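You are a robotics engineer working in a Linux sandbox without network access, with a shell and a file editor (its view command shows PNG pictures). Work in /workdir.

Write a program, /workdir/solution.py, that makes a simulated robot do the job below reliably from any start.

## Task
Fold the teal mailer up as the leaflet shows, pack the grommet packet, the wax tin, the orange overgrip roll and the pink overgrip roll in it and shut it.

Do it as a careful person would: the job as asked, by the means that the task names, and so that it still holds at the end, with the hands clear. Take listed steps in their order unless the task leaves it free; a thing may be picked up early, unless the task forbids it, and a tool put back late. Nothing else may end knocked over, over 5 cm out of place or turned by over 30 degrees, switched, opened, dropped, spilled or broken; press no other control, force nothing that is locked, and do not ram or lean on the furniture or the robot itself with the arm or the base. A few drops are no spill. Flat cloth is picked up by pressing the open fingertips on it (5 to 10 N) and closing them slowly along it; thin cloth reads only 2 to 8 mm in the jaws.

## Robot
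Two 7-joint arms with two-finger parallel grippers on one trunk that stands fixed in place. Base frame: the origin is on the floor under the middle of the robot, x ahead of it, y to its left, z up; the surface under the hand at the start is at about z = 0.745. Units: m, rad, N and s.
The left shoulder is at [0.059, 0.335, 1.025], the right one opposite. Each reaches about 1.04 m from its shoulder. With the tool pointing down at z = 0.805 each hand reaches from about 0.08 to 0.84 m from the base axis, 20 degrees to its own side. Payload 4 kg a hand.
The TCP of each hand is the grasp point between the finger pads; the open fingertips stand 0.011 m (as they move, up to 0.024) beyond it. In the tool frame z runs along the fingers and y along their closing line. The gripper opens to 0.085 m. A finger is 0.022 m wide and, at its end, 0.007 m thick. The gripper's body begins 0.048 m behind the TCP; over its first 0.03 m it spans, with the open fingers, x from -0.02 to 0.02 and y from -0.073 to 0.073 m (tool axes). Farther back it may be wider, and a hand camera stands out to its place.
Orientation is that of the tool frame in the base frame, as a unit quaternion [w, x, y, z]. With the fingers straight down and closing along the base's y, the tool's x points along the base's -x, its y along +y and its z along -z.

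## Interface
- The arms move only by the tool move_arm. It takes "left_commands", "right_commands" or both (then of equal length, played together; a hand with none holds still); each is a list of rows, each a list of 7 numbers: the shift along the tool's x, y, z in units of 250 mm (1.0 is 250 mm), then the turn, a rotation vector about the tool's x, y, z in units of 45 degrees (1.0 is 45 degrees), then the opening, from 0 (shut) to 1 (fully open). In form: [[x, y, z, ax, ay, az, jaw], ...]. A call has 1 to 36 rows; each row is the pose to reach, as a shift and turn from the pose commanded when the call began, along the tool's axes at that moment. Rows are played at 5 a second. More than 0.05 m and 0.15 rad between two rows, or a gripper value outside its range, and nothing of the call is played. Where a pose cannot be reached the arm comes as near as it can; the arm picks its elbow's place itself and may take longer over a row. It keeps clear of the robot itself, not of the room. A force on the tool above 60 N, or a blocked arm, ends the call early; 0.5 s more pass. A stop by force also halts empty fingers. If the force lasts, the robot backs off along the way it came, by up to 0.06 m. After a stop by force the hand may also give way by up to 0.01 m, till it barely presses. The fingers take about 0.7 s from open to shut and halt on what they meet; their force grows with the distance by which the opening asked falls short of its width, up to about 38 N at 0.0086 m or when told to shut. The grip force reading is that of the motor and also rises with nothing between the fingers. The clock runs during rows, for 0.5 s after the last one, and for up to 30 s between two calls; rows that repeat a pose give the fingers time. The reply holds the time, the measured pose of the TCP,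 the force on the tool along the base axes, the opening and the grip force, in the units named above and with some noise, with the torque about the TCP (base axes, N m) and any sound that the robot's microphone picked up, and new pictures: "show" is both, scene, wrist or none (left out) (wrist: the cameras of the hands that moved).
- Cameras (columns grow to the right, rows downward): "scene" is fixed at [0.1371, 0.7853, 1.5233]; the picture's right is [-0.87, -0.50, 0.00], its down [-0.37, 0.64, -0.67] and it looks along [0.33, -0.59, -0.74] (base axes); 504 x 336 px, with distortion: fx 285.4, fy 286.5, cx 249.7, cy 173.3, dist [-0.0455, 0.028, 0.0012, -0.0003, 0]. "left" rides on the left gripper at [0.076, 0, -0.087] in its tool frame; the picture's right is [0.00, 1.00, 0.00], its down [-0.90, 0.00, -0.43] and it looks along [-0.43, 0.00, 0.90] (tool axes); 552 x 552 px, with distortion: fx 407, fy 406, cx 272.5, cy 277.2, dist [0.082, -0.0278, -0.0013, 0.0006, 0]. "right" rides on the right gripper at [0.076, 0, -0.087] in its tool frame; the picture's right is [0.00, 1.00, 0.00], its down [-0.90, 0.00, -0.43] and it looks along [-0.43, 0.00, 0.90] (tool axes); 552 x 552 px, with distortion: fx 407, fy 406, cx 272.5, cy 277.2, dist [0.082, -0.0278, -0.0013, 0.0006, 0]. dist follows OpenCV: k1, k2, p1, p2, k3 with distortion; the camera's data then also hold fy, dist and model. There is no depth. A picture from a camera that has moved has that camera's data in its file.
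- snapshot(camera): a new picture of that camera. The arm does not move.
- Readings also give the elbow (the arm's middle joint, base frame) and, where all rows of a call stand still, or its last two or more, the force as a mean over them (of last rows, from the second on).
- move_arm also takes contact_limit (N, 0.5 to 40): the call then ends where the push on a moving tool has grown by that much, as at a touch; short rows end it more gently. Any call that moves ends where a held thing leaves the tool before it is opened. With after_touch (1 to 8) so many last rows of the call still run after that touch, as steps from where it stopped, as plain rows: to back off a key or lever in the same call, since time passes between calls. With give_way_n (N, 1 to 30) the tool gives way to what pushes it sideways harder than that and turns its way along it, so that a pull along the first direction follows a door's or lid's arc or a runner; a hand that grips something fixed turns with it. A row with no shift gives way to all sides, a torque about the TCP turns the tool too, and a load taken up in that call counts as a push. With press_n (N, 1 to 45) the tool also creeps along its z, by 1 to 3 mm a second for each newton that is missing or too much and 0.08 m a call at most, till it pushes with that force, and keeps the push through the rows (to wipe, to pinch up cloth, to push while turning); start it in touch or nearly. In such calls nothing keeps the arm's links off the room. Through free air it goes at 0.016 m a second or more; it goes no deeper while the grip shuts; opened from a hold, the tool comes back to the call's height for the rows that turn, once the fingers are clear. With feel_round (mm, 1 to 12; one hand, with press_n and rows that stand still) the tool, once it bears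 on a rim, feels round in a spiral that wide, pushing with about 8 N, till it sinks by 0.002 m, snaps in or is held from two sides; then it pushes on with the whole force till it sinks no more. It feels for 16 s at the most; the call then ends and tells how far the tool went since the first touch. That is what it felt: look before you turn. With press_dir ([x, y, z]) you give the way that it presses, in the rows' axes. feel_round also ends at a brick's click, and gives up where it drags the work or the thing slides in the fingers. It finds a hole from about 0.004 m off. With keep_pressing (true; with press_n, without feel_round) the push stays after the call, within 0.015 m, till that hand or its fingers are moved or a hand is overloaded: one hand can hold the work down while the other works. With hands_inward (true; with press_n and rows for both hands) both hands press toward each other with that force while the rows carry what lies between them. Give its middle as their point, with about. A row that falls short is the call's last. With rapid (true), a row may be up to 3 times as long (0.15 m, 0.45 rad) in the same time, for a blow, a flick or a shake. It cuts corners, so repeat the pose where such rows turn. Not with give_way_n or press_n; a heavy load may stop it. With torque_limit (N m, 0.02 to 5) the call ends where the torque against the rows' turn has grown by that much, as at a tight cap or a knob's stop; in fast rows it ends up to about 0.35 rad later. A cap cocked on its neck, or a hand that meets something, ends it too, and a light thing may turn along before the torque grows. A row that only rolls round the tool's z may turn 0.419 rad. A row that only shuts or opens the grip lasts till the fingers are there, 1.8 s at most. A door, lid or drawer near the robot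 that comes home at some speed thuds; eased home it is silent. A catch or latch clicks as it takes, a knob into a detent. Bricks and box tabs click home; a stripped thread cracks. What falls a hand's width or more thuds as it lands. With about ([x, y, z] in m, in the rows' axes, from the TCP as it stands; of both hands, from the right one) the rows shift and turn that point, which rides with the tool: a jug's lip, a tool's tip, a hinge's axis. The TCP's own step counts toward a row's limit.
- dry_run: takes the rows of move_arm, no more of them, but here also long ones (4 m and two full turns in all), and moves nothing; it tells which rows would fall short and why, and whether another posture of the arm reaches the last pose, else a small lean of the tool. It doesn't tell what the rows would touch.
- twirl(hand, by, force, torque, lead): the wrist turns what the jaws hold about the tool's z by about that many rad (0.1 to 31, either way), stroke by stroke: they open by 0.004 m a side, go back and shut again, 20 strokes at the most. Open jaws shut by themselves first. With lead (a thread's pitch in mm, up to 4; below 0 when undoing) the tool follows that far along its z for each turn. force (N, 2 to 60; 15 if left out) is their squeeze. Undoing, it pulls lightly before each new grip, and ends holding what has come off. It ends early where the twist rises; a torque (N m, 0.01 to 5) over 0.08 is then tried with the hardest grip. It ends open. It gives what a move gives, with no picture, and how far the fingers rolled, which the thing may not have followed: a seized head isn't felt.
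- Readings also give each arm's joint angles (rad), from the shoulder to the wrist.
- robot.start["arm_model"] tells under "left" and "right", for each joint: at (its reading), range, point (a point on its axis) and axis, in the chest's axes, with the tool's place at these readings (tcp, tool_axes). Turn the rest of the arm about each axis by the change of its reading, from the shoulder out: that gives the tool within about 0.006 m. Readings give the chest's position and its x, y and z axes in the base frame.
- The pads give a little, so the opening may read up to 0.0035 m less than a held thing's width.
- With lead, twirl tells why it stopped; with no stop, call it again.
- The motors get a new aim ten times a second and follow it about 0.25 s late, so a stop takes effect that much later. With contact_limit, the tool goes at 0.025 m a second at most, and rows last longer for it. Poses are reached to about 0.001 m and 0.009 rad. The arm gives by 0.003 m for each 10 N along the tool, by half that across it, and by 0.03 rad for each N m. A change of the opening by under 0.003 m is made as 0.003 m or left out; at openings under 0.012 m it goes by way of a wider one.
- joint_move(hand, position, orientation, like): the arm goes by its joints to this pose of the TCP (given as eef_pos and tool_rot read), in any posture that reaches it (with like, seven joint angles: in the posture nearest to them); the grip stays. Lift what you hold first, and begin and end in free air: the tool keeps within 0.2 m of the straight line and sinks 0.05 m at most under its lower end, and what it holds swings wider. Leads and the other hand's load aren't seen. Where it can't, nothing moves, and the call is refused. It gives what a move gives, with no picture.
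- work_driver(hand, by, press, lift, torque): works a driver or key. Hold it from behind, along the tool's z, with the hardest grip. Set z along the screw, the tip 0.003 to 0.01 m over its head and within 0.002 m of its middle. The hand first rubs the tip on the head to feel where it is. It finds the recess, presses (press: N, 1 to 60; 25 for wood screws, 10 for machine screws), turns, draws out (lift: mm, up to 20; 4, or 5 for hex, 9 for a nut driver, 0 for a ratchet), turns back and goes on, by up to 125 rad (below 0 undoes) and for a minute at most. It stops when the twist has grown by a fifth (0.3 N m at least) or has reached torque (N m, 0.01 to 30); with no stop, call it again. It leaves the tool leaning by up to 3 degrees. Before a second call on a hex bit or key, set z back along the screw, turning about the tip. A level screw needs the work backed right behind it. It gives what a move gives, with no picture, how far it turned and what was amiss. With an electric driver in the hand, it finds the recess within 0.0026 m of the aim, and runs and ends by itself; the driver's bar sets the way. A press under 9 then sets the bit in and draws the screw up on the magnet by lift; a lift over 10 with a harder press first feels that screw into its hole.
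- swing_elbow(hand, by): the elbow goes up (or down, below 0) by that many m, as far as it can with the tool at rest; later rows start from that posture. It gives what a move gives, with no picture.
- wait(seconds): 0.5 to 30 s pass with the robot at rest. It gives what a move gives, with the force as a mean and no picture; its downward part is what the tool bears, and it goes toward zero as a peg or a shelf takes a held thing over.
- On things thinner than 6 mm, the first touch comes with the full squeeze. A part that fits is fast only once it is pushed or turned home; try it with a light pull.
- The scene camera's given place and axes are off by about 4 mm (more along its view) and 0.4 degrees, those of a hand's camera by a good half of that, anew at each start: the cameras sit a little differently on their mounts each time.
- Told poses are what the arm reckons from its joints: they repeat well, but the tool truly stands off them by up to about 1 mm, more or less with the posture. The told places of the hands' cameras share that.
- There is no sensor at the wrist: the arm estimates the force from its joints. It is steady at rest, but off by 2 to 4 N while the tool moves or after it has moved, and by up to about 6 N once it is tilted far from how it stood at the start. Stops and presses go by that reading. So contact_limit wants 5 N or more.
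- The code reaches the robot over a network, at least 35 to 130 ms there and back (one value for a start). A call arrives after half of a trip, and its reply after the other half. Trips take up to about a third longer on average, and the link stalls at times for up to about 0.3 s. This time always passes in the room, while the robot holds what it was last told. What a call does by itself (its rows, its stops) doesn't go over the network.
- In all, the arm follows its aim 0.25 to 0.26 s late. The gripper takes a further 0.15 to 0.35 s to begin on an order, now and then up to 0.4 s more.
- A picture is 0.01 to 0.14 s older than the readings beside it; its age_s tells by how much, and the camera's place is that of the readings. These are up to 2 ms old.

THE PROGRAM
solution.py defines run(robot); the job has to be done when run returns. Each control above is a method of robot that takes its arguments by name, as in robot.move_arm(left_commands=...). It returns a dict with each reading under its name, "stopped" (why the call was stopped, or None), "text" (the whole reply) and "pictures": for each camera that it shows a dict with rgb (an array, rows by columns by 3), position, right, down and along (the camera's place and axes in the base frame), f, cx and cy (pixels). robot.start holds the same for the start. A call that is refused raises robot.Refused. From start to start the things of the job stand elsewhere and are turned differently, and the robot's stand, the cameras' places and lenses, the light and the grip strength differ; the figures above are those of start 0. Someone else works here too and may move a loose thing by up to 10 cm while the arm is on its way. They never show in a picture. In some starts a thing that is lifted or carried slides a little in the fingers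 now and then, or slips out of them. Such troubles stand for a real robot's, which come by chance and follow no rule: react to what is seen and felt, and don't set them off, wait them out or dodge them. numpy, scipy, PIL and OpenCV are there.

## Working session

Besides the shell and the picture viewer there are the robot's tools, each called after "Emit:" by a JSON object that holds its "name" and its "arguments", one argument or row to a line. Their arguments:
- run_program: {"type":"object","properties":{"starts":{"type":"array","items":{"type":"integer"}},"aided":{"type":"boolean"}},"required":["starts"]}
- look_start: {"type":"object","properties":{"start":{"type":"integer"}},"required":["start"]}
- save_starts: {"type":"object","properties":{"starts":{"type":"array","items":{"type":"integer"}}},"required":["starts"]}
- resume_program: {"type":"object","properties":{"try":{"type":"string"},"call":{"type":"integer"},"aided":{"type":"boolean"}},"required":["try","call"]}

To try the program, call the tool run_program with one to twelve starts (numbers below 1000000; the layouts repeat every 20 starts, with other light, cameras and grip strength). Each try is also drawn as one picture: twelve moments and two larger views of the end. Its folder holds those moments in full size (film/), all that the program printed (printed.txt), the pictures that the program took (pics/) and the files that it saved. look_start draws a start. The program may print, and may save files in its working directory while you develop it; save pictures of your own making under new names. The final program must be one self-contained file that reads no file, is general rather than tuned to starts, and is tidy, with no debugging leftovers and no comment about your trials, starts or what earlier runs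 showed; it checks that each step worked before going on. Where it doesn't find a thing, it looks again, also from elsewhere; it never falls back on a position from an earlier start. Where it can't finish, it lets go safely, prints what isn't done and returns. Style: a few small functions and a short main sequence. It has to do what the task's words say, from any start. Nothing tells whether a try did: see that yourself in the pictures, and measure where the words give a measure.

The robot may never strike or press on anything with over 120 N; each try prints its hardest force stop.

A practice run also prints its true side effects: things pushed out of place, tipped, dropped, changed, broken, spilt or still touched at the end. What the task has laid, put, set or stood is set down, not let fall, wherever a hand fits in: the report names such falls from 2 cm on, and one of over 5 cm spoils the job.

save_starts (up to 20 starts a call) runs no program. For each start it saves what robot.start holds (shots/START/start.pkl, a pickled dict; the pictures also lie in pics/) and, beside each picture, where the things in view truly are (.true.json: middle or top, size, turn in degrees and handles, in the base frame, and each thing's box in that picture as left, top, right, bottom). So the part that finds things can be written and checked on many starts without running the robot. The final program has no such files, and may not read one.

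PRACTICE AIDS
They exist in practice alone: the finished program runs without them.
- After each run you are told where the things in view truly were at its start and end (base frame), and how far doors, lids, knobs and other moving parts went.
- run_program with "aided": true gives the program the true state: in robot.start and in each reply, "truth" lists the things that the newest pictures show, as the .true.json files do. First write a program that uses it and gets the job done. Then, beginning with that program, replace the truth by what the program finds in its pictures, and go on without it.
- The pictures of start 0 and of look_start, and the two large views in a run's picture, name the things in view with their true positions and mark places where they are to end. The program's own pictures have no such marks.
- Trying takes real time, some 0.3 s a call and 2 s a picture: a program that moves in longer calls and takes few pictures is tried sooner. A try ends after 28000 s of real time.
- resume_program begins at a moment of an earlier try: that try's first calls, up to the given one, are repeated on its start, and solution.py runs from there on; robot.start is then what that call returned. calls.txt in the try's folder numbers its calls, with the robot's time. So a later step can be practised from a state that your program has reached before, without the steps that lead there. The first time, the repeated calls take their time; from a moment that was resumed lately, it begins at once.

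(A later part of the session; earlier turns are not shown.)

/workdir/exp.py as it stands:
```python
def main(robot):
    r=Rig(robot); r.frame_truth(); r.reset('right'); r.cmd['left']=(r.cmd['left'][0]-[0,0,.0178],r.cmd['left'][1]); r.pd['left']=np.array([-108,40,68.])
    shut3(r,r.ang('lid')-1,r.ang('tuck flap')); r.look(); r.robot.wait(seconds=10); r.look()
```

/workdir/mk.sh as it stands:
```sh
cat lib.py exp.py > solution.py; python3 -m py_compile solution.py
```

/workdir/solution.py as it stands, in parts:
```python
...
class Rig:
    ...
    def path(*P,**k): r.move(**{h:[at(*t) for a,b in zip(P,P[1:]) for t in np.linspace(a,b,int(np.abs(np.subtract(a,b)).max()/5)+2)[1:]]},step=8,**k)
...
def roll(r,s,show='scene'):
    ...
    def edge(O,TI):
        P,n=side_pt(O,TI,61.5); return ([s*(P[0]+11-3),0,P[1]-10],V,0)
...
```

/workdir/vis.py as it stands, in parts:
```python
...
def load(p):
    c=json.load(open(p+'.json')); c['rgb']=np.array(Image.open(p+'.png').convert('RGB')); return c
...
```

```bash
cd /workdir && echo == 031; ./lg 80 runs/031_start11 | grep -e '(' | head -12 | cut -c1-190;  for n in 034 035 036; do echo "== $n"; ./lg 60 runs/${n}_start11 | cut -c1-220; done
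```

```text
== 031
  ([0.459, 0.203, -92.0, 0) B=61.6 F=71.1 L=0.7 rbe=-1.1 rfe=-0.7
#7 R[70.6 41.3 36.3] d[0.5 -0.9 -1.1] F[-1 -2 -2] hold[-1 -9 43]   ([0.459, 0.203, -92.0, 0) B=57.9 F=71.1 lbe=-1.1 lfe=-0.7 rbe=134.9 rfe=-0.7
#8 R[165.9 57.4 97.4] d[0.2 -0.8 -0.6] F[-1 -2 -1] hold[-1 -9 43]   ([0.459, 0.203, -92.0, 0) B=56.6 F=71.1 lbe=-1.1 lfe=-0.7 rbe=70.6
#10 R[71.1 -36.4 33.4] d[0.2 -0.7 0.2] F[0 -0 -1] hold[-0 -9 42]   ([0.459, 0.203, -92.0, 0) B=56.6 F=67.7 lbe=-1.1 lfe=-0.7 rbe=70.6 rfe=136.5
#11 R[166 -52.3 95.9] d[0.7 -0.2 -0.3] F[-1 -2 -1] hold[-1 -9 42]   ([0.459, 0.203, -92.0, 0) B=56.6 F=65.7 lbe=-1.1 lfe=-0.7 rfe=68.5
#15 snap scene  ([0.46, 0.203, -92.0, 0) lfe=-0.7 rbe=70.6 rfe=68.5
#22 L[-69.4 45.7 39] d[0.2 -0.1 -0.1] F[-1 -0 -2] hold[8 -11 39]   ([0.46, 0.203, -92.0, 0) B=58.2 F=65.7 lW=4.6 lbe=137.5 lfe=-0.7 rbe=70.6 rfe=68.4
#23 L[-166.3 61.4 98.7] d[-0.5 -0.1 0.1] F[0 -3 -3] hold[8 -11 39]   ([0.46, 0.203, -92.0, 0) B=56.8 F=65.6 lW=4.6 lbe=71.7 rbe=70.6 rfe=68.4
#25 L[-71.2 -38.6 36] d[-0.8 0.8 0.3] F[-1 -2 -4] hold[7 -11 38]   ([0.46, 0.203, -92.0, 0) B=56.8 F=69.1 lbe=71.7 lfe=137.4 rbe=70.6 rfe=68.4
#26 L[-166.4 -55.2 97.5] d[-0.8 0.4 0.1] F[1 -2 -5] hold[7 -11 39]   ([0.46, 0.204, -92.0, 0) B=56.8 F=66.3 lbe=71.7 lfe=69.6 rbe=70.6 rfe=68.4
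#28 snap scene  ([0.46, 0.203, -92.0, 0) B=56.8 F=66.3 lbe=71.7 lfe=69.6 rbe=70.5 rfe=68.4
#39 L[-224 -0.2 49.3] d[-4.9 -0.2 2.5] F[-7 -1 3] hold[8 -11 41]   ([0.461, 0.204, -92.0, 0) B=56.8 F=66.3 lI=34.3 lT=16.0 lbe=71.7 lfe=69.5 rbe=70.5 rfe=68.4
== 034
  ([0.46, 0.203, -92.0, 0) B=56.8 F=66.3 lbe=71.7 lfe=69.6 rbe=70.5 rfe=68.4
#1 reset left [0.6 0.5 -0.6] dt 1.6
#2 reset right [0 0 0] dt 0.9
#4 hold 9 R[34.8 -4.7 8.5] d[-1.2 0.3 9.3] F[2 -4 12] 
#5 hold 22 R[34.8 -4.8 8.3] d[-2.8 0.2 22.5] F[7 -9 31] 
#6 hold 29 R[34.8 -4.8 8.2] d[-3.5 0.2 28.9] a1.0 F[9 -12 41] 
#7 L[-251.4 -0.1 30.5] d[-0.4 -0.1 0.5] F[-0 -1 -1] hold[9 -12 41] 
#8 L[-251.2 -0.2 4.9] d[-0.2 -0.2 -0.1] F[-0 -1 0] hold[9 -11 40] 
#10 L[-250.9 0.3 -0.2] d[-0.9 0.3 0.3] F[-1 -1 2] hold[9 -12 40] 
#11 preload L[-245.3 0.1 -0] d[-6.3 0.1 0.5] F[-9 -2 2] hold[9 -12 40] 
#12 L[-223 0.2 48.2] d[-3.9 0.2 1.4] F[-8 -2 2] hold[9 -11 40]   ([0.461, 0.203, -92.0, 0) B=56.8 F=66.3 lI=36.7 lT=15.0 lbe=71.7 lfe=69.5 rbe=70.5 rfe=68.4
#13 L[-256.4 0.9 8.4] d[-0.2 0.9 -0.1] F[0 0 1] hold[8 -11 40] 
#14 L[-114 -0.1 112.5] d[-0.7 -0.1 0.5] F[-2 0 -1] hold[8 -11 40] 
#15 L[-86.6 0.5 108] d[-0.8 0.5 0.8] F[-3 1 -0] hold[8 -11 40]   ([0.461, 0.204, -92.0, 0) B=56.6 F=64.8 lI=32.2 lO=86.3 lW=4.6 lbe=89.4 lfe=87.8 rbe=70.5 rfe=68.4
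#16 L[-240.3 0.4 90.1] d[-0.3 0.4 0.1] F[1 0 -0] hold[8 -10 40]   ([0.461, 0.204, -92.0, 0) B=56.6 F=64.8 lI=16.6 lO=40.5 lT=3.9 lbe=71.7 lfe=69.6 rbe=70.5 rfe=68.4
#17 release R[35.4 -4.7 69] d[0.4 0.3 0.8] F[-0 -2 -1] 
#18 L[-183.4 0.6 42.6] d[0 0.6 -0.7] F[0 -4 -3] R[117.9 4.3 78.8] d[-0.2 0.2 0.2] a0.2 F[0 -0 -0] 
#19 L[-110.2 -0.1 65] d[-0.4 -0.1 0.4] F[-3 -2 -3] R[118.7 1.7 50.2] d[0.5 1.7 4.1] a0.4 F[0 -1 7]   ([0.461, 0.201, -92.0, 0) F=82.9 lI=17.2 lO=89.4 lT=5.3 lW=4.5 lbe=89.5 lfe=89.5 rbe=70.4 rfe=67.4
#20 R[119.6 4.3 41.8] d[1.5 4.3 13.7] F[7 -1 22]   ([0.461, 0.201, -92.0, 0) B=89.0 lI=17.2 lO=89.5 lT=5.3 lW=4.5 lbe=89.6 lfe=89.6 rbe=69.0 rfe=66.0
#21 L[-102.3 0.1 61.1] d[-1.2 0.1 1.7] F[-5 -4 0] hold[4 3 20]   ([0.461, 0.201, -92.0, 0) B=88.5 F=92.0 lI=28.9 lO=90.4 lW=4.5 lbe=90.0 lfe=90.0 rbe=70.1 rfe=67.4
#22 L[-93.4 -0 47.7] d[1.6 -0 2.6] F[-0 -2 3] hold[3 3 20]   ([0.461, 0.201, -92.0, 0) B=88.6 F=92.0 L=-0.6 lI=34.1 lO=89.9 lT=59.0 lW=4.5 rbe=70.1 rfe=67.4
#23 L[-93.7 -0 37.1] d[1.4 -0 6.3] F[-0 -3 11] hold[3 1 21]   ([0.461, 0.201, -92.0, 0) B=88.4 F=91.2 L=-0.6 lI=29.7 lO=89.6 lT=94.3 lW=4.5 rbe=70.8 rfe=68.1
#24 L[-93.2 0.3 34.2] d[1.9 0.3 12.8] a1.5 F[1 -5 23] hold[2 1 21]   ([0.461, 0.201, -92.0, 0) B=88.4 F=91.2 L=-0.6 lI=26.5 lO=89.7 lT=98.6 lW=4.5 rbe=70.8 rfe=68.1
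#25 L[-90.4 0.4 31.4] d[4.8 0.4 19.9] a2.2 F[7 -2 39] hold[2 2 20]   ([0.461, 0.201, -92.0, 0) B=88.4 F=91.2 L=-0.6 lI=26.5 lO=89.7 lT=99.0 lW=4.5 rbe=70.8 rfe=68.1
#26 L[-101 -0 58.8] d[0 -0 0.2] F[0 -2 -5] hold[5 0 20]   ([0.46, 0.202, 0.75], -92.0, 2) B=88.7 F=91.3 L=-0.6 lI=23.2 lO=89.4 lT=92.6 lW=4.5 rO=2.4 rbe=70.4 rfe=67.7
#27 L[-89 -0.2 62.6] d[0.4 -0.2 0.3] F[-3 -2 -2] hold[5 0 20]   ([0.46, 0.202, 0.751], -92.0, 2) B=88.7 F=91.2 L=-0.6 lI=20.6 lO=89.2 lT=83.6 lW=4.5 rO=2.5 rbe=70.5 rfe=67.7
#28 L[-83.5 0.1 46.2] d[-0.2 0.1 0.3] F[-1 -2 -1] hold[4 1 20]   ([0.46, 0.202, 0.748], -92.0, 1) B=88.7 F=91.3 L=-0.6 lI=26.9 lO=89.1 lT=78.0 lW=4.5 rO=2.0 rbe=70.5 rfe=67.9  w 51.8 0.5
#29 L[-86.2 -0.1 37.7] d[0.2 -0.1 0.8] F[0 -2 -1] hold[3 1 20]   ([0.46, 0.202, -92.0, 0) B=88.7 F=91.3 L=-0.6 lI=41.5 lO=88.9 lT=88.0 lW=4.5 rO=0.8 rbe=70.4 rfe=67.8  w 36.8 1.6
#30 L[-92 0.4 33.3] d[-0 0.4 1.3] F[-1 -0 3] hold[3 1 20]   ([0.46, 0.202, -92.0, 0) B=88.8 F=91.3 L=-0.6 lI=55.0 lO=88.9 lT=98.1 lW=4.5 rO=0.8 rbe=70.3 rfe=67.7  w 24.0 2.9
#31 L[-94.4 0.3 34.7] d[2.3 0.3 4.3] a3.0 F[-2 -1 9] hold[3 1 20]   ([0.46, 0.202, -92.0, 0) B=88.9 F=91.2 L=-0.6 lI=68.8 lT=92.5 rO=1.0 rbe=70.2 rfe=67.5  w 21.8 35.7
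#32 L[-97.9 0.4 37.1] d[1.9 0.4 7.8] a2.7 F[-5 -1 16] hold[3 1 20]   ([0.46, 0.202, -92.0, 0) B=88.9 F=91.2 L=-0.6 lI=70.3 lT=91.4 lW=4.5 rO=0.9 rbe=70.2 rfe=67.6  w 28.8 35.7
#33 L[-99.6 -0.5 28.8] d[0.4 -0.5 -0.2] F[1 -1 -4] hold[2 0 20]   ([0.46, 0.203, 0.749], -92.0, 2) B=89.1 F=91.3 L=-0.6 lI=107.4 lO=89.9 lT=72.7 lW=4.5 lfe=89.6 rO=2.1 rfe=67.1  w 9.3 35.8
#34 L[-99.7 -0.3 29.3] d[0.3 -0.3 0.3] F[-0 -1 -2] hold[3 0 21]   ([0.46, 0.203, 0.751], -92.0, 2) B=89.2 F=91.2 L=-0.6 lI=105.9 lO=89.8 lT=73.2 lW=4.5 lfe=89.6 rO=2.5 rfe=67.0
#35 snap scene  ([0.46, 0.203, 0.751], -92.0, 2) B=89.2 F=91.2 L=-0.6 lI=105.8 lO=89.8 lT=73.3 lW=4.5 lfe=89.6 rO=2.5 rfe=67.0

== 035
  ([0.46, 0.203, 0.751], -92.0, 2) F=91.2 lI=105.8 lO=89.8 lT=73.3 lW=4.5 lbe=89.6 lfe=89.6 rO=2.5 rbe=69.7 rfe=67.0
#1 reset left [0.1 -0.1 -0.1] dt 0.9
#2 L[-96.8 -0.2 76.3] d[0.2 -0.2 0.3] F[-0 2 -1]   ([0.46, 0.203, 0.751], -92.0, 2) L=-0.6 lI=104.4 lO=89.8 lT=74.7 lW=4.5 lbe=89.6 lfe=89.6 rO=2.5 rbe=69.7 rfe=67.0
#3 L[-97.2 -0.3 68.6] d[-0.2 -0.3 0.6] F[-1 2 1]   ([0.46, 0.204, -92.0, 0) L=-0.6 lI=103.4 lO=89.8 lT=75.7 lW=4.5 lbe=89.6 lfe=89.6 rO=1.3 rbe=69.5 rfe=67.0
#4 L[-97.4 0.1 66.5] d[-0.4 0.1 3.5] F[-2 -1 9] heard: click, click   ([0.46, 0.204, -92.0, 0) L=-0.6 lI=99.1 lO=89.8 lT=80.1 lW=4.5 lbe=89.6 lfe=89.6 rO=0.8 rbe=69.4 rfe=66.8
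#5 L[-97.3 0.1 66.2] d[-0.3 0.1 8.2] F[-1 -2 18]   ([0.46, 0.204, -92.0, 0) L=-0.6 lI=97.4 lO=89.9 lT=81.9 lW=4.5 lbe=89.6 lfe=89.6 rO=0.8 rbe=69.2 rfe=66.7
#6 L[-96.2 -0.1 64.9] d[0.8 -0.1 12.9] F[-3 -4 28]   ([0.46, 0.204, -92.0, 0) L=-0.6 lI=86.3 lO=90.4 lT=94.1 lW=4.5 lbe=90.0 lfe=90.0 rO=0.8 rbe=69.1 rfe=66.5
#7 L[-97 -0.1 84.8] d[0 -0.1 -0.2] F[-1 -1 -2]   ([0.46, 0.203, 0.751], -92.0, 2) L=-0.6 lI=86.3 lO=90.3 lT=94.1 lW=4.5 lbe=89.9 lfe=89.9 rO=2.4 rbe=68.8 rfe=66.2
#8 R[118.6 0.2 98.4] d[0.2 -3.3 -12.9] F[-1 -2 -1]   ([0.46, 0.204, -93.0, 0) L=-0.6 lI=86.4 lO=89.6 lT=92.9 lW=4.5 lbe=89.6 lfe=89.6 rbe=66.3 rfe=62.3

== 036
  ([0.46, 0.204, -93.0, 0) F=91.1 L=-0.6 lI=86.4 lO=89.6 lT=92.9 lW=4.5 lfe=89.6 rbe=66.3 rfe=62.3
#1 reset left [-0 -0 -0.3] dt 0.9
#2 reset right [0.1 -0.1 0.1] dt 0.8
#3 L[-96.4 0.2 64.9] d[0.6 0.2 12.9] F[-3 -6 29] 
#4 R[146.4 -0.5 38.1] d[0.1 -0.5 0.1] F[-0 -1 -1] hold[-3 -6 28] 
#5 R[67.5 0.2 38.3] d[0.1 0.2 0.3] F[1 -1 -0] hold[-3 -5 28]   ([0.46, 0.204, -93.0, 0) B=89.8 F=90.9 lI=86.3 lO=90.4 lT=94.1 lW=4.5 lfe=90.0 rbe=146.3 rfe=149.1
#6 R[150.3 0.3 100.4] d[0.3 0.3 0.4] F[-1 -1 0] hold[-3 -5 28]   ([0.46, 0.204, -93.0, 0) L=-0.6 lI=86.2 lO=90.4 lT=94.1 lW=4.5 lfe=90.0 rbe=79.4 rfe=79.9
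#7 release L[-96.7 -0 125.7] d[0.3 -0 -0.3] F[1 0 -2] 
#8 R[230.3 -60 190.1] d[0.3 0 0.1] F[0 -1 -0] 
#9 snap scene  ([0.46, 0.203, -93.0, 0) B=89.8 F=90.9 L=-0.6 lI=86.3 lO=89.6 lT=93.0 lW=4.5 lfe=89.6
#10 L[-29.6 -6.2 44.8] d[0.4 -0.2 -0.2] F[1 -3 -1] 
#12 hold 9 L[-30.2 -5.2 7.4] d[0.8 0.8 8.1] F[-1 -5 17] 
#13 hold 21 L[-30.2 -5.2 7.1] d[2.2 0.8 19.3] F[-2 -10 45] 
#14 R[251.4 -0.9 30.7] d[0.4 -0.9 0.7] F[0 -1 1] hold[-1 -10 45] 
#15 R[251.3 0.1 5.3] d[0.3 0.1 0.3] F[-0 -1 0] hold[-2 -10 45] 
#17 R[250.9 0.3 0.5] d[0.9 0.3 0.3] F[1 -1 3] hold[-1 -10 45] 
#18 preload R[244.8 0.2 0.7] d[5.8 0.2 0.5] F[8 -3 5] hold[-2 -10 45] 
#19 R[222.1 0.7 47.3] d[3 0.7 0.5] F[4 -1 2] hold[-2 -10 45]   ([0.46, 0.204, -93.0, 0) B=89.8 F=90.8 lI=86.3 lO=89.6 lT=93.0 lfe=89.6 rI=36.9 rT=15.4 rbe=79.4 rfe=79.8
#20 R[256.4 0.8 8.7] d[0.3 0.8 0.2] F[-0 -0 -0] hold[-2 -10 45] 
#21 R[113.4 0 112.9] d[0.1 0 0.9] F[1 -1 2] hold[-2 -9 45] 
#22 R[86.1 0.4 107.5] d[0.3 0.4 0.3] F[-0 -0 2] hold[-2 -9 45]   ([0.461, 0.204, -93.0, 0) B=87.5 F=87.9 lI=86.3 lO=89.6 lT=93.0 lfe=89.6 rI=34.7 rO=84.8 rT=14.3 rbe=89.1 rfe=89.1
#23 R[240.1 -0.2 90.7] d[0.1 -0.2 0.7] F[-1 -1 0] hold[-2 -9 45]   ([0.461, 0.204, -93.0, 0) B=87.5 F=87.9 lI=86.4 lO=89.6 lT=93.0 lW=4.4 lfe=89.6 rI=18.9 rO=39.2 rT=5.4
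#24 R[183.4 -0.1 43.7] d[0 -0.1 0.4] F[-1 -2 -2] hold[-2 -9 46] 
#25 R[109.6 0.4 64.7] d[-0.2 0.4 0.1] F[0 -2 0] hold[-2 -9 45]   ([0.461, 0.203, -93.0, 0) F=87.9 lI=86.4 lO=89.6 lT=93.0 lfe=89.6 rI=21.2 rO=89.6 rT=7.4 rbe=89.6 rfe=89.6
#26 R[91.2 0.8 33] d[-4 0.8 11.5] a1.5 F[-1 -3 16] hold[-2 -9 44]   ([0.461, 0.203, -93.0, 0) F=88.0 lI=86.4 lO=89.6 lT=93.0 lfe=89.6 rI=23.5 rO=90.4 rT=99.1 rbe=90.0 rfe=90.0
#27 R[86.4 0.3 58.1] d[0.3 0.3 -0.5] F[1 -3 -2] hold[-2 -9 45]   ([0.461, 0.203, -93.0, 0) F=88.0 lI=86.4 lO=89.6 lT=93.0 lfe=89.6 rI=20.5 rO=82.9 rT=58.7 rbe=88.9 rfe=88.9
#28 R[83.7 0.2 46.2] d[0.7 0.2 0.9] F[1 -2 0] hold[-2 -9 45]   ([0.461, 0.203, -93.0, 0) F=88.0 lI=86.4 lO=89.6 lT=93.0 lfe=89.6 rI=24.7 rO=88.2 rT=77.6 rbe=89.4 rfe=89.4  w 51.5 0.4
#29 R[86.8 -0.1 37] d[0.1 -0.1 1.3] F[0 -1 2] hold[-2 -9 44]   ([0.461, 0.203, -93.0, 0) B=87.6 F=88.0 lI=86.4 lO=89.6 lT=93.0 lfe=89.6 rI=33.3 rO=90.4 rT=99.0 rbe=90.0 rfe=90.0  w 34.9 1.1
#30 R[93.7 0.5 31.9] d[1.4 0.5 0.2] F[1 -1 3] hold[-2 -9 45]   ([0.461, 0.203, -93.0, 0) B=87.6 F=88.0 lI=86.4 lO=89.6 lT=93.0 lfe=89.6 rI=59.2 rO=89.8 rT=98.8 rbe=89.6 rfe=89.6  w 22.1 2.7
#31 R[94.8 0.4 31.7] d[-2 0.4 1.2] a3.0 F[1 0 3] hold[-1 -8 44]   ([0.461, 0.203, -93.0, 0) B=87.6 F=88.0 lI=86.4 lO=89.6 lT=93.0 lfe=89.6 rI=63.3 rO=90.4 rT=96.6 rbe=90.1 rfe=90.2  w 22.7 35.6
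#32 R[97.5 0.2 34.7] d[-2.5 0.2 4.8] a3.2 F[4 -1 9] hold[-1 -7 44]   ([0.461, 0.203, -93.0, 0) B=87.6 F=88.0 lI=86.4 lO=89.6 lT=93.0 lfe=89.6 rI=65.7 rO=90.5 rT=94.7 rbe=92.6 rfe=92.7  w 28.5 36.0
#33 R[100 -0.6 27.9] d[0 -0.6 -1.1] F[0 -1 1] hold[-2 -2 1] stopped in row 5 (right hand): the held thing left the tool; the commanded pose is now the measured one 
```

```bash
cd /workdir
mkdir -p src old && cp lib.py exp.py old/ && python3 - <<'E'
import pickle
S=pickle.load(open('shots/0/start.pkl','rb'))
print([k for k in S]); p=S['pictures']['left']; print({k:(v if k!='rgb' else v.shape) for k,v in p.items()})
E
grep -h -o 'stopped[^;]*;[^\[]*' runs/*/log.txt | cut -c1-150 | sort | uniq -c | sort -rn | head; cat runs/035_start11/printed.txt | tail -12 | cut -c1-900; grep -h ' w ' runs/037_start11/log.txt
```

```text
['stopped', 'text', 'time', 'left_eef_pos', 'left_tool_rot', 'left_ft_force', 'left_torque', 'left_grip_width', 'left_grip_force', 'left_joint angles', 'left_elbow', 'right_eef_pos', 'right_tool_rot', 'right_ft_force', 'right_torque', 'right_grip_width', 'right_grip_force', 'right_joint angles', 'right_elbow', 'chest position', 'chest axes', 'pictures', 'arm_model']
{'position': array([0.3453, 0.1853, 1.1545]), 'right': array([3.e-04, 1.e+00, 4.e-04]), 'down': array([ 9.032e-01, -4.000e-04,  4.292e-01]), 'along': array([ 4.292e-01,  2.000e-04, -9.032e-01]), 'f': 407.0, 'cx': 272.5, 'cy': 277.2, 'fy': 406.0, 'dist': array([ 0.082 , -0.0278, -0.0013,  0.0006,  0.    ]), 'model': 'radial', 'age_s': 0.035, 'rgb': (552, 552, 3)}
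      2 stopped in row 10 (right hand): the arm was blocked (hand on something outside); the commanded pose is now the measured one 
      1 stopped in row 9 (right hand): the held thing left the tool; the commanded pose is now the measured one 
      1 stopped in row 5 (right hand): the held thing left the tool; the commanded pose is now the measured one 
      1 stopped in row 5 (left hand): the force on the tool passed its limit at 60 N (the readings are from after the stop); the commanded pose is now the mea
      1 stopped in row 4 (left hand): the force on the tool passed its limit at 63 N (the readings are from after the stop); the commanded pose is now the mea
      1 stopped in row 2 (left hand): the held thing left the tool; the commanded pose is now the measured one
      1 stopped in row 14 (left hand): the force on the tool changed by as much as was asked; the commanded pose now lies on the row's line, as far along as t
      1 stopped in row 11 (left hand): the force on the tool changed by as much as was asked; the commanded pose now lies on the row's line, as far along as t
  File "solution.py", line 16, in run
    try: main(robot)
         ~~~~^^^^^^^
  File "solution.py", line 288, in main
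    r.move(left=[([s*40,0,120],V,0),([s*10,0,60],tilt(25,0,180),0)],right=[([230,-40,190],r.rot('right'),0)],show='both')
    ~~~~~~^^^^^^^^^^^^^^^^^^^^^^^^^^^^^^^^^^^^^^^^^^^^^^^^^^^^^^^^^^^^^^^^^^^^^^^^^^^^^^^^^^^^^^^^^^^^^^^^^^^^^^^^^^^^^^^
  File "solution.py", line 56, in move
    a,b=cur[h],W[h][i]
               ~~~~^^^
IndexError: list index out of range
   w 39.0 22.2
   w 39.0 [ 2. -3.  8.]
   w 48.3 20.3
   w 48.3 [-1. -1. -0.]
   w 40.6 15.1
   w 38.4 [-0. -0. -1.]
   w 40.6 9.0
   w 40.6 [ 6. -9. 21.]
```

```bash
cd /workdir
cat > src/1_base.py <<'E'
"""Folds the teal mailer up, packs the four things in it and shuts it.

Lengths are in mm and angles in degrees. Hand poses are given in the mailer's frame: its origin lies
on the table under the middle of the mailer's floor, X runs to the right, Y toward the lid and Z up.
Card springs back about half of the way, so each flap is bent well past the angle it is to keep.
"""
from collections import namedtuple

import cv2
import numpy as np
from scipy.ndimage import map_coordinates
from scipy.spatial.transform import Rotation

TABLE = 745.0
LEFT, RIGHT = -1, 1
SIDE = {LEFT: "left", RIGHT: "right"}
X, Y, Z = np.eye(3)


class Setback(Exception):
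    """A step did not go as it should."""


# ---------------------------------------------------------------- geometry

def sin(angle):
    return np.sin(np.radians(angle))


def cos(angle):
    return np.cos(np.radians(angle))


def unit(vector):
    return np.asarray(vector, float) / np.linalg.norm(vector)


def about(axis, angle):
    return Rotation.from_rotvec(axis * np.radians(angle))


def swing(along, normal, angle):
    """A panel's direction and inner normal after it has been folded up by the angle."""
    return along * cos(angle) + normal * sin(angle), normal * cos(angle) - along * sin(angle)


def between(*keys, steps=4):
    """The key tuples, with evenly spaced ones put in between."""
    return [keys[0]] + [t for a, b in zip(keys, keys[1:]) for t in np.linspace(a, b, steps + 1)[1:]]


def aim(fingers, camera):
    """Tool rotation with the fingers along one direction and the camera toward another."""
    z = unit(fingers)
    x = unit(camera - z * np.dot(camera, z))
    return Rotation.from_matrix(np.column_stack([x, np.cross(z, x), z]))


def tilt(to_right, to_back, camera=-Y):
    """Fingers down, the hand leaning by these angles toward +X and +Y."""
    return aim([-sin(to_right) / cos(to_right), -sin(to_back) / cos(to_back), -1], camera)


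def lean(side, backward, elevation, roll=0):
    """The hand lies out to one side of its fingertip, the camera on top."""
    out = np.array([side * cos(backward), sin(backward), 0])
    return aim(-swing(out, Z, elevation)[0], Z) * about(Z, side * roll)


def finger_reach(gap):
    """How far the fingertips stand beyond the TCP at this opening."""
    return np.sqrt(57.15 ** 2 - (gap / 2 - 4.9) ** 2) - 32.9 + gap / 94


class Pose(namedtuple("Pose", "tip turn gap")):
    """The point between the fingertips, the tool's rotation and the opening."""

    def __new__(cls, tip, turn, gap=0.0):
        return super().__new__(cls, np.asarray(tip, float), turn, float(gap))

    def moved(self, x=0, y=0, z=0):
        return Pose(self.tip + [x, y, z], self.turn, self.gap)

    def backed(self, distance):
        return self.moved(*self.turn.apply(-distance * Z))

    def opened(self, gap):
        return Pose(self.tip, self.turn, gap)

    def toward(self, other, part):
        turn = self.turn * Rotation.from_rotvec(part * (self.turn.inv() * other.turn).as_rotvec())
        return Pose(self.tip + part * (other.tip - self.tip), turn, self.gap + part * (other.gap - self.gap))


def touching(point, normal, turn):
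    """Pose in which the shut fingers just touch a face with that outward normal."""
    corners = [[a * x, b * y, -h] for a in (-1, 1) for b in (-1, 1) for x, y, h in ((11, 6.5, 0), (10, 12.5, 6))]
    return Pose(point - normal * (turn.apply(corners) @ normal).min(), turn)


def viewing(target, distance, turn):
    """Pose from which the hand's camera sees the target in the part of the picture that is free of fingers."""
    return Pose(target + turn.apply([0.24 * distance - 76, 0, 111 - 0.97 * distance]), turn)


E
cat > src/2_model.py <<'E'
# ---------------------------------------------------------------- the mailer

def oblong(length, half_width):
    return [(0, -half_width), (length, -half_width), (length, half_width), (0, half_width)]


EAR = [(0, 2.5), (58, 2.5), (62, 6.5), (62, 44.5), (37, 58.5), (0, 60.5)]
WING = [(0, 2), (18.6, 8.5), (30.6, 23.5), (42.6, 41.5), (53, 59), (53, 104), (0, 122.5)]
TUCK = [(0, -87.4), (40, -87.4), (51, -81), (56.5, -68), (56.5, 68), (51, 81), (40, 87.4), (0, 87.4)]
INNER_WALL = [(0, -63.5), (61.5, -60), (61.5, 60), (0, 63.5)]
HINGES = ["back", "front", "lid", "tuck"] + [
    f"{side} {part}" for side in SIDE.values() for part in ("back ear", "front ear", "wing", "outer", "top", "inner")]


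class Panel(namedtuple("Panel", "root along across normal outline")):
    """A flat piece of card: a point of its crease, its axes, the normal to the inside, and its outline."""

    def at(self, along, across=0, inward=0):
        return self.root + along * self.along + across * self.across + inward * self.normal

    def next(self, length, angle, outline):
        """The panel that hangs on this one's far edge."""
        along, normal = swing(self.along, self.normal, angle)
        return Panel(self.at(length), along, self.across, normal, outline)

    def flap(self, across, angle, outline):
        """The panel that hangs on one of this one's side edges."""
        along, normal = swing(np.sign(across) * self.across, self.normal, angle)
        return Panel(self.at(0, across), along, self.along, normal, outline)


def end_wall(end, angle):
    """The back wall (end 1) or the front wall (end -1)."""
    return Panel(1.5 * Z, end * Y, X, Z, None).next(66.5, angle, oblong(63 if end > 0 else 61.5, 100))


def side_wall(side, outer, top, inner):
    """The outer wall, the narrow top and the inner wall of one side."""
    first = Panel(1.5 * Z, side * X, Y, Z, None).next(103.2, outer, oblong(63.1, 67.5))
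    second = first.next(63.1, top, oblong(6.7, 64))
    return first, second, second.next(6.7, inner, INNER_WALL)


def lid_panel(angle, back=89):
    return end_wall(1, back).next(63, angle, oblong(129.5, 92.4))


def tuck_panel(lid, angle):
    return lid.next(129.5, angle, TUCK)


def wing_panel(lid, side, angle):
    return lid.flap(side * 92.4, angle, WING)


def ear_panel(wall, side, angle):
    return wall.flap(side * 100, angle, EAR)


def mailer_faces(state):
    """Corner points of both faces of every panel, in the room, for a place and a set of crease angles."""
    back, front = end_wall(1, state["back"]), end_wall(-1, state["front"])
    lid = lid_panel(state["lid"], state["back"])
    panels = [Panel(1.5 * Z - 66.5 * Y, Y, X, Z, oblong(133, 103.2)), back, front, lid, tuck_panel(lid, state["tuck"])]
    for side, name in SIDE.items():
        panels += [ear_panel(back, side, state[name + " back ear"]), ear_panel(front, side, state[name + " front ear"]),
                   wing_panel(lid, side, state[name + " wing"]),
                   *side_wall(side, *(state[f"{name} {part}"] for part in ("outer", "top", "inner")))]
    turn = about(Z, state["yaw"]).as_matrix()
    return [(p.at(0, 0, face) + np.dot(p.outline, [p.along, p.across])) @ turn.T + [state["x"], state["y"], 0]
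            for p in panels for face in (-1.5, 1.5)]


E
cat > src/4_rig.py <<'E'
# ---------------------------------------------------------------- the arms

class Rig:
    """Moves the hands in the mailer's frame and keeps what is known of the mailer and the cameras."""

    def __init__(self, robot):
        self.robot, self.reply = robot, robot.start
        self.state = dict.fromkeys(HINGES + MOUNTS, 0.0) | {"x": 420.0, "y": 220.0, "yaw": -90.0}
        self.aims = {hand: self.reading(hand) for hand in SIDE}
        self.holds = {}
        self.sounds = ""

    def to_room(self, pose):
        frame = about(Z, self.state["yaw"])
        return Pose(frame.apply(pose.tip) + [self.state["x"], self.state["y"], 0], frame * pose.turn, pose.gap)

    def to_mailer(self, pose):
        frame = about(Z, -self.state["yaw"])
        return Pose(frame.apply(pose.tip - [self.state["x"], self.state["y"], 0]), frame * pose.turn, pose.gap)

    def reading(self, hand):
        """The hand's measured pose in the room."""
        gap = np.clip(1000 * self.reply[SIDE[hand] + "_grip_width"], 0, 85)
        turn = Rotation.from_quat(np.roll(self.reply[SIDE[hand] + "_tool_rot"], -1))
        tcp = 1000 * np.array(self.reply[SIDE[hand] + "_eef_pos"]) - TABLE * Z
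        return Pose(tcp, turn, gap).backed(-finger_reach(gap))

    def measured(self, hand):
        return self.to_mailer(self.reading(hand))

    def aimed(self, hand):
        return self.to_mailer(self.aims[hand])

    def push_up(self, hand):
        return self.reply[SIDE[hand] + "_ft_force"][2]

    def squeeze(self, hand):
        return self.reply[SIDE[hand] + "_grip_force"]

    def go(self, hand, *poses, **options):
        self.together({hand: poses}, **options)

    def together(self, paths, step=30, turn=7, **options):
        """Leads the hands through their poses in step with each other, in rows of at most that shift and turn."""
        paths = {hand: [self.aims[hand]] + [self.to_room(pose) for pose in path] for hand, path in paths.items()}
        rows = {hand: [] for hand in paths}
        for legs in zip(*(zip(path, path[1:]) for path in paths.values())):
            size = max(max(np.linalg.norm(b.tip - a.tip) / step, np.degrees((a.turn.inv() * b.turn).magnitude()) / turn,
                           np.linalg.norm(b.backed(finger_reach(b.gap)).tip - a.backed(finger_reach(a.gap)).tip) / 45)
                       for a, b in legs)
            count = max(1, int(np.ceil(size - 1e-6)))
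            for hand, (a, b) in zip(paths, legs):
                rows[hand] += [a.toward(b, k / count) for k in range(1, count + 1)]
        for first in range(0, len(next(iter(rows.values()))), 36):
            self.play({hand: poses[first:first + 36] for hand, poses in rows.items()}, **options)
            if self.reply["stopped"]:
                break

    def play(self, rows, **options):
        """One call of move_arm. Any stop but a touch that was asked for is a setback."""
        def row(start, pose):
            shift = pose.backed(finger_reach(pose.gap)).tip - start.backed(finger_reach(start.gap)).tip
            return [*(start.turn.inv().apply(shift) / 250).tolist(),
                    *((start.turn.inv() * pose.turn).as_rotvec() / (np.pi / 4)).tolist(), float(np.clip(pose.gap / 85, 0, 1))]
        commands = {SIDE[hand] + "_commands": [row(self.aims[hand], pose) for pose in poses] for hand, poses in rows.items()}
        self.reply = self.robot.move_arm(**commands, **options)
        self.sounds += str(self.reply.get("heard") or "")
        self.aims.update({hand: poses[-1] for hand, poses in rows.items()})
        if self.reply["stopped"] or "out of reach" in self.reply["text"]:
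            self.aims = {hand: self.reading(hand) for hand in SIDE}
            self.holds = {}
            if "as much as was asked" not in self.reply["text"]:
                raise Setback(self.reply["stopped"] or "a pose was out of reach")

    def reset(self, hand, pose):
        """Goes to the pose by the joints, which also makes the commanded pose known exactly."""
        pose = self.to_room(pose).opened(self.aims[hand].gap)
        self.reply = self.robot.joint_move(
            hand=SIDE[hand], position=((pose.backed(finger_reach(pose.gap)).tip + TABLE * Z) / 1000).tolist(),
            orientation=np.roll(pose.turn.as_quat(), 1).tolist(), like=list(self.robot.start[SIDE[hand] + "_joint angles"]))
        self.aims[hand] = self.reading(hand) if self.reply["stopped"] else pose

    def picture(self, camera):
        return Picture(camera, self.robot.snapshot(camera=camera)["pictures"][camera])


E
cat > src/3_vision.py <<'E'
MOUNTS=[]
class Picture:
    def __init__(s,c,p): pass
E
cat > dev_survey.py <<'E'
import pickle
def run(robot):
    rig=Rig(robot); out=[]
    V=[(viewing([0,90,0],540,tilt(0,-4)),viewing([400,20,0],520,tilt(0,-4))),
       (viewing([0,60,0],430,tilt(-30,-8,X)),viewing([0,60,0],480,tilt(35,-12))),
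       (viewing([0,60,0],450,tilt(-22,-14)),viewing([0,60,0],450,tilt(25,-5,-X))),
       (viewing([0,0,40],400,tilt(-25,-14)),viewing([400,0,0],300,tilt(0,0)))]
    for i,(a,b) in enumerate(V):
        if i==0:
            rig.reset(RIGHT,b); rig.reset(LEFT,a)
        rig.together({LEFT:[a,a,a],RIGHT:[b,b,b]},step=40,turn=8)
        for c in('left','right'):
            o=robot.snapshot(camera=c); out.append((c,o['pictures'][c],o.get('truth')))
        print(i,rig.reply['time'],[rig.reply[h+'_joint angles'] for h in('left','right')])
    pickle.dump(out,open('views.pkl','wb'))
E
cat > mk.sh <<'E'
cat src/*.py $1 > solution.py; python3 -m py_compile solution.py
E
sh mk.sh dev_survey.py
```

```text
(no output)
```

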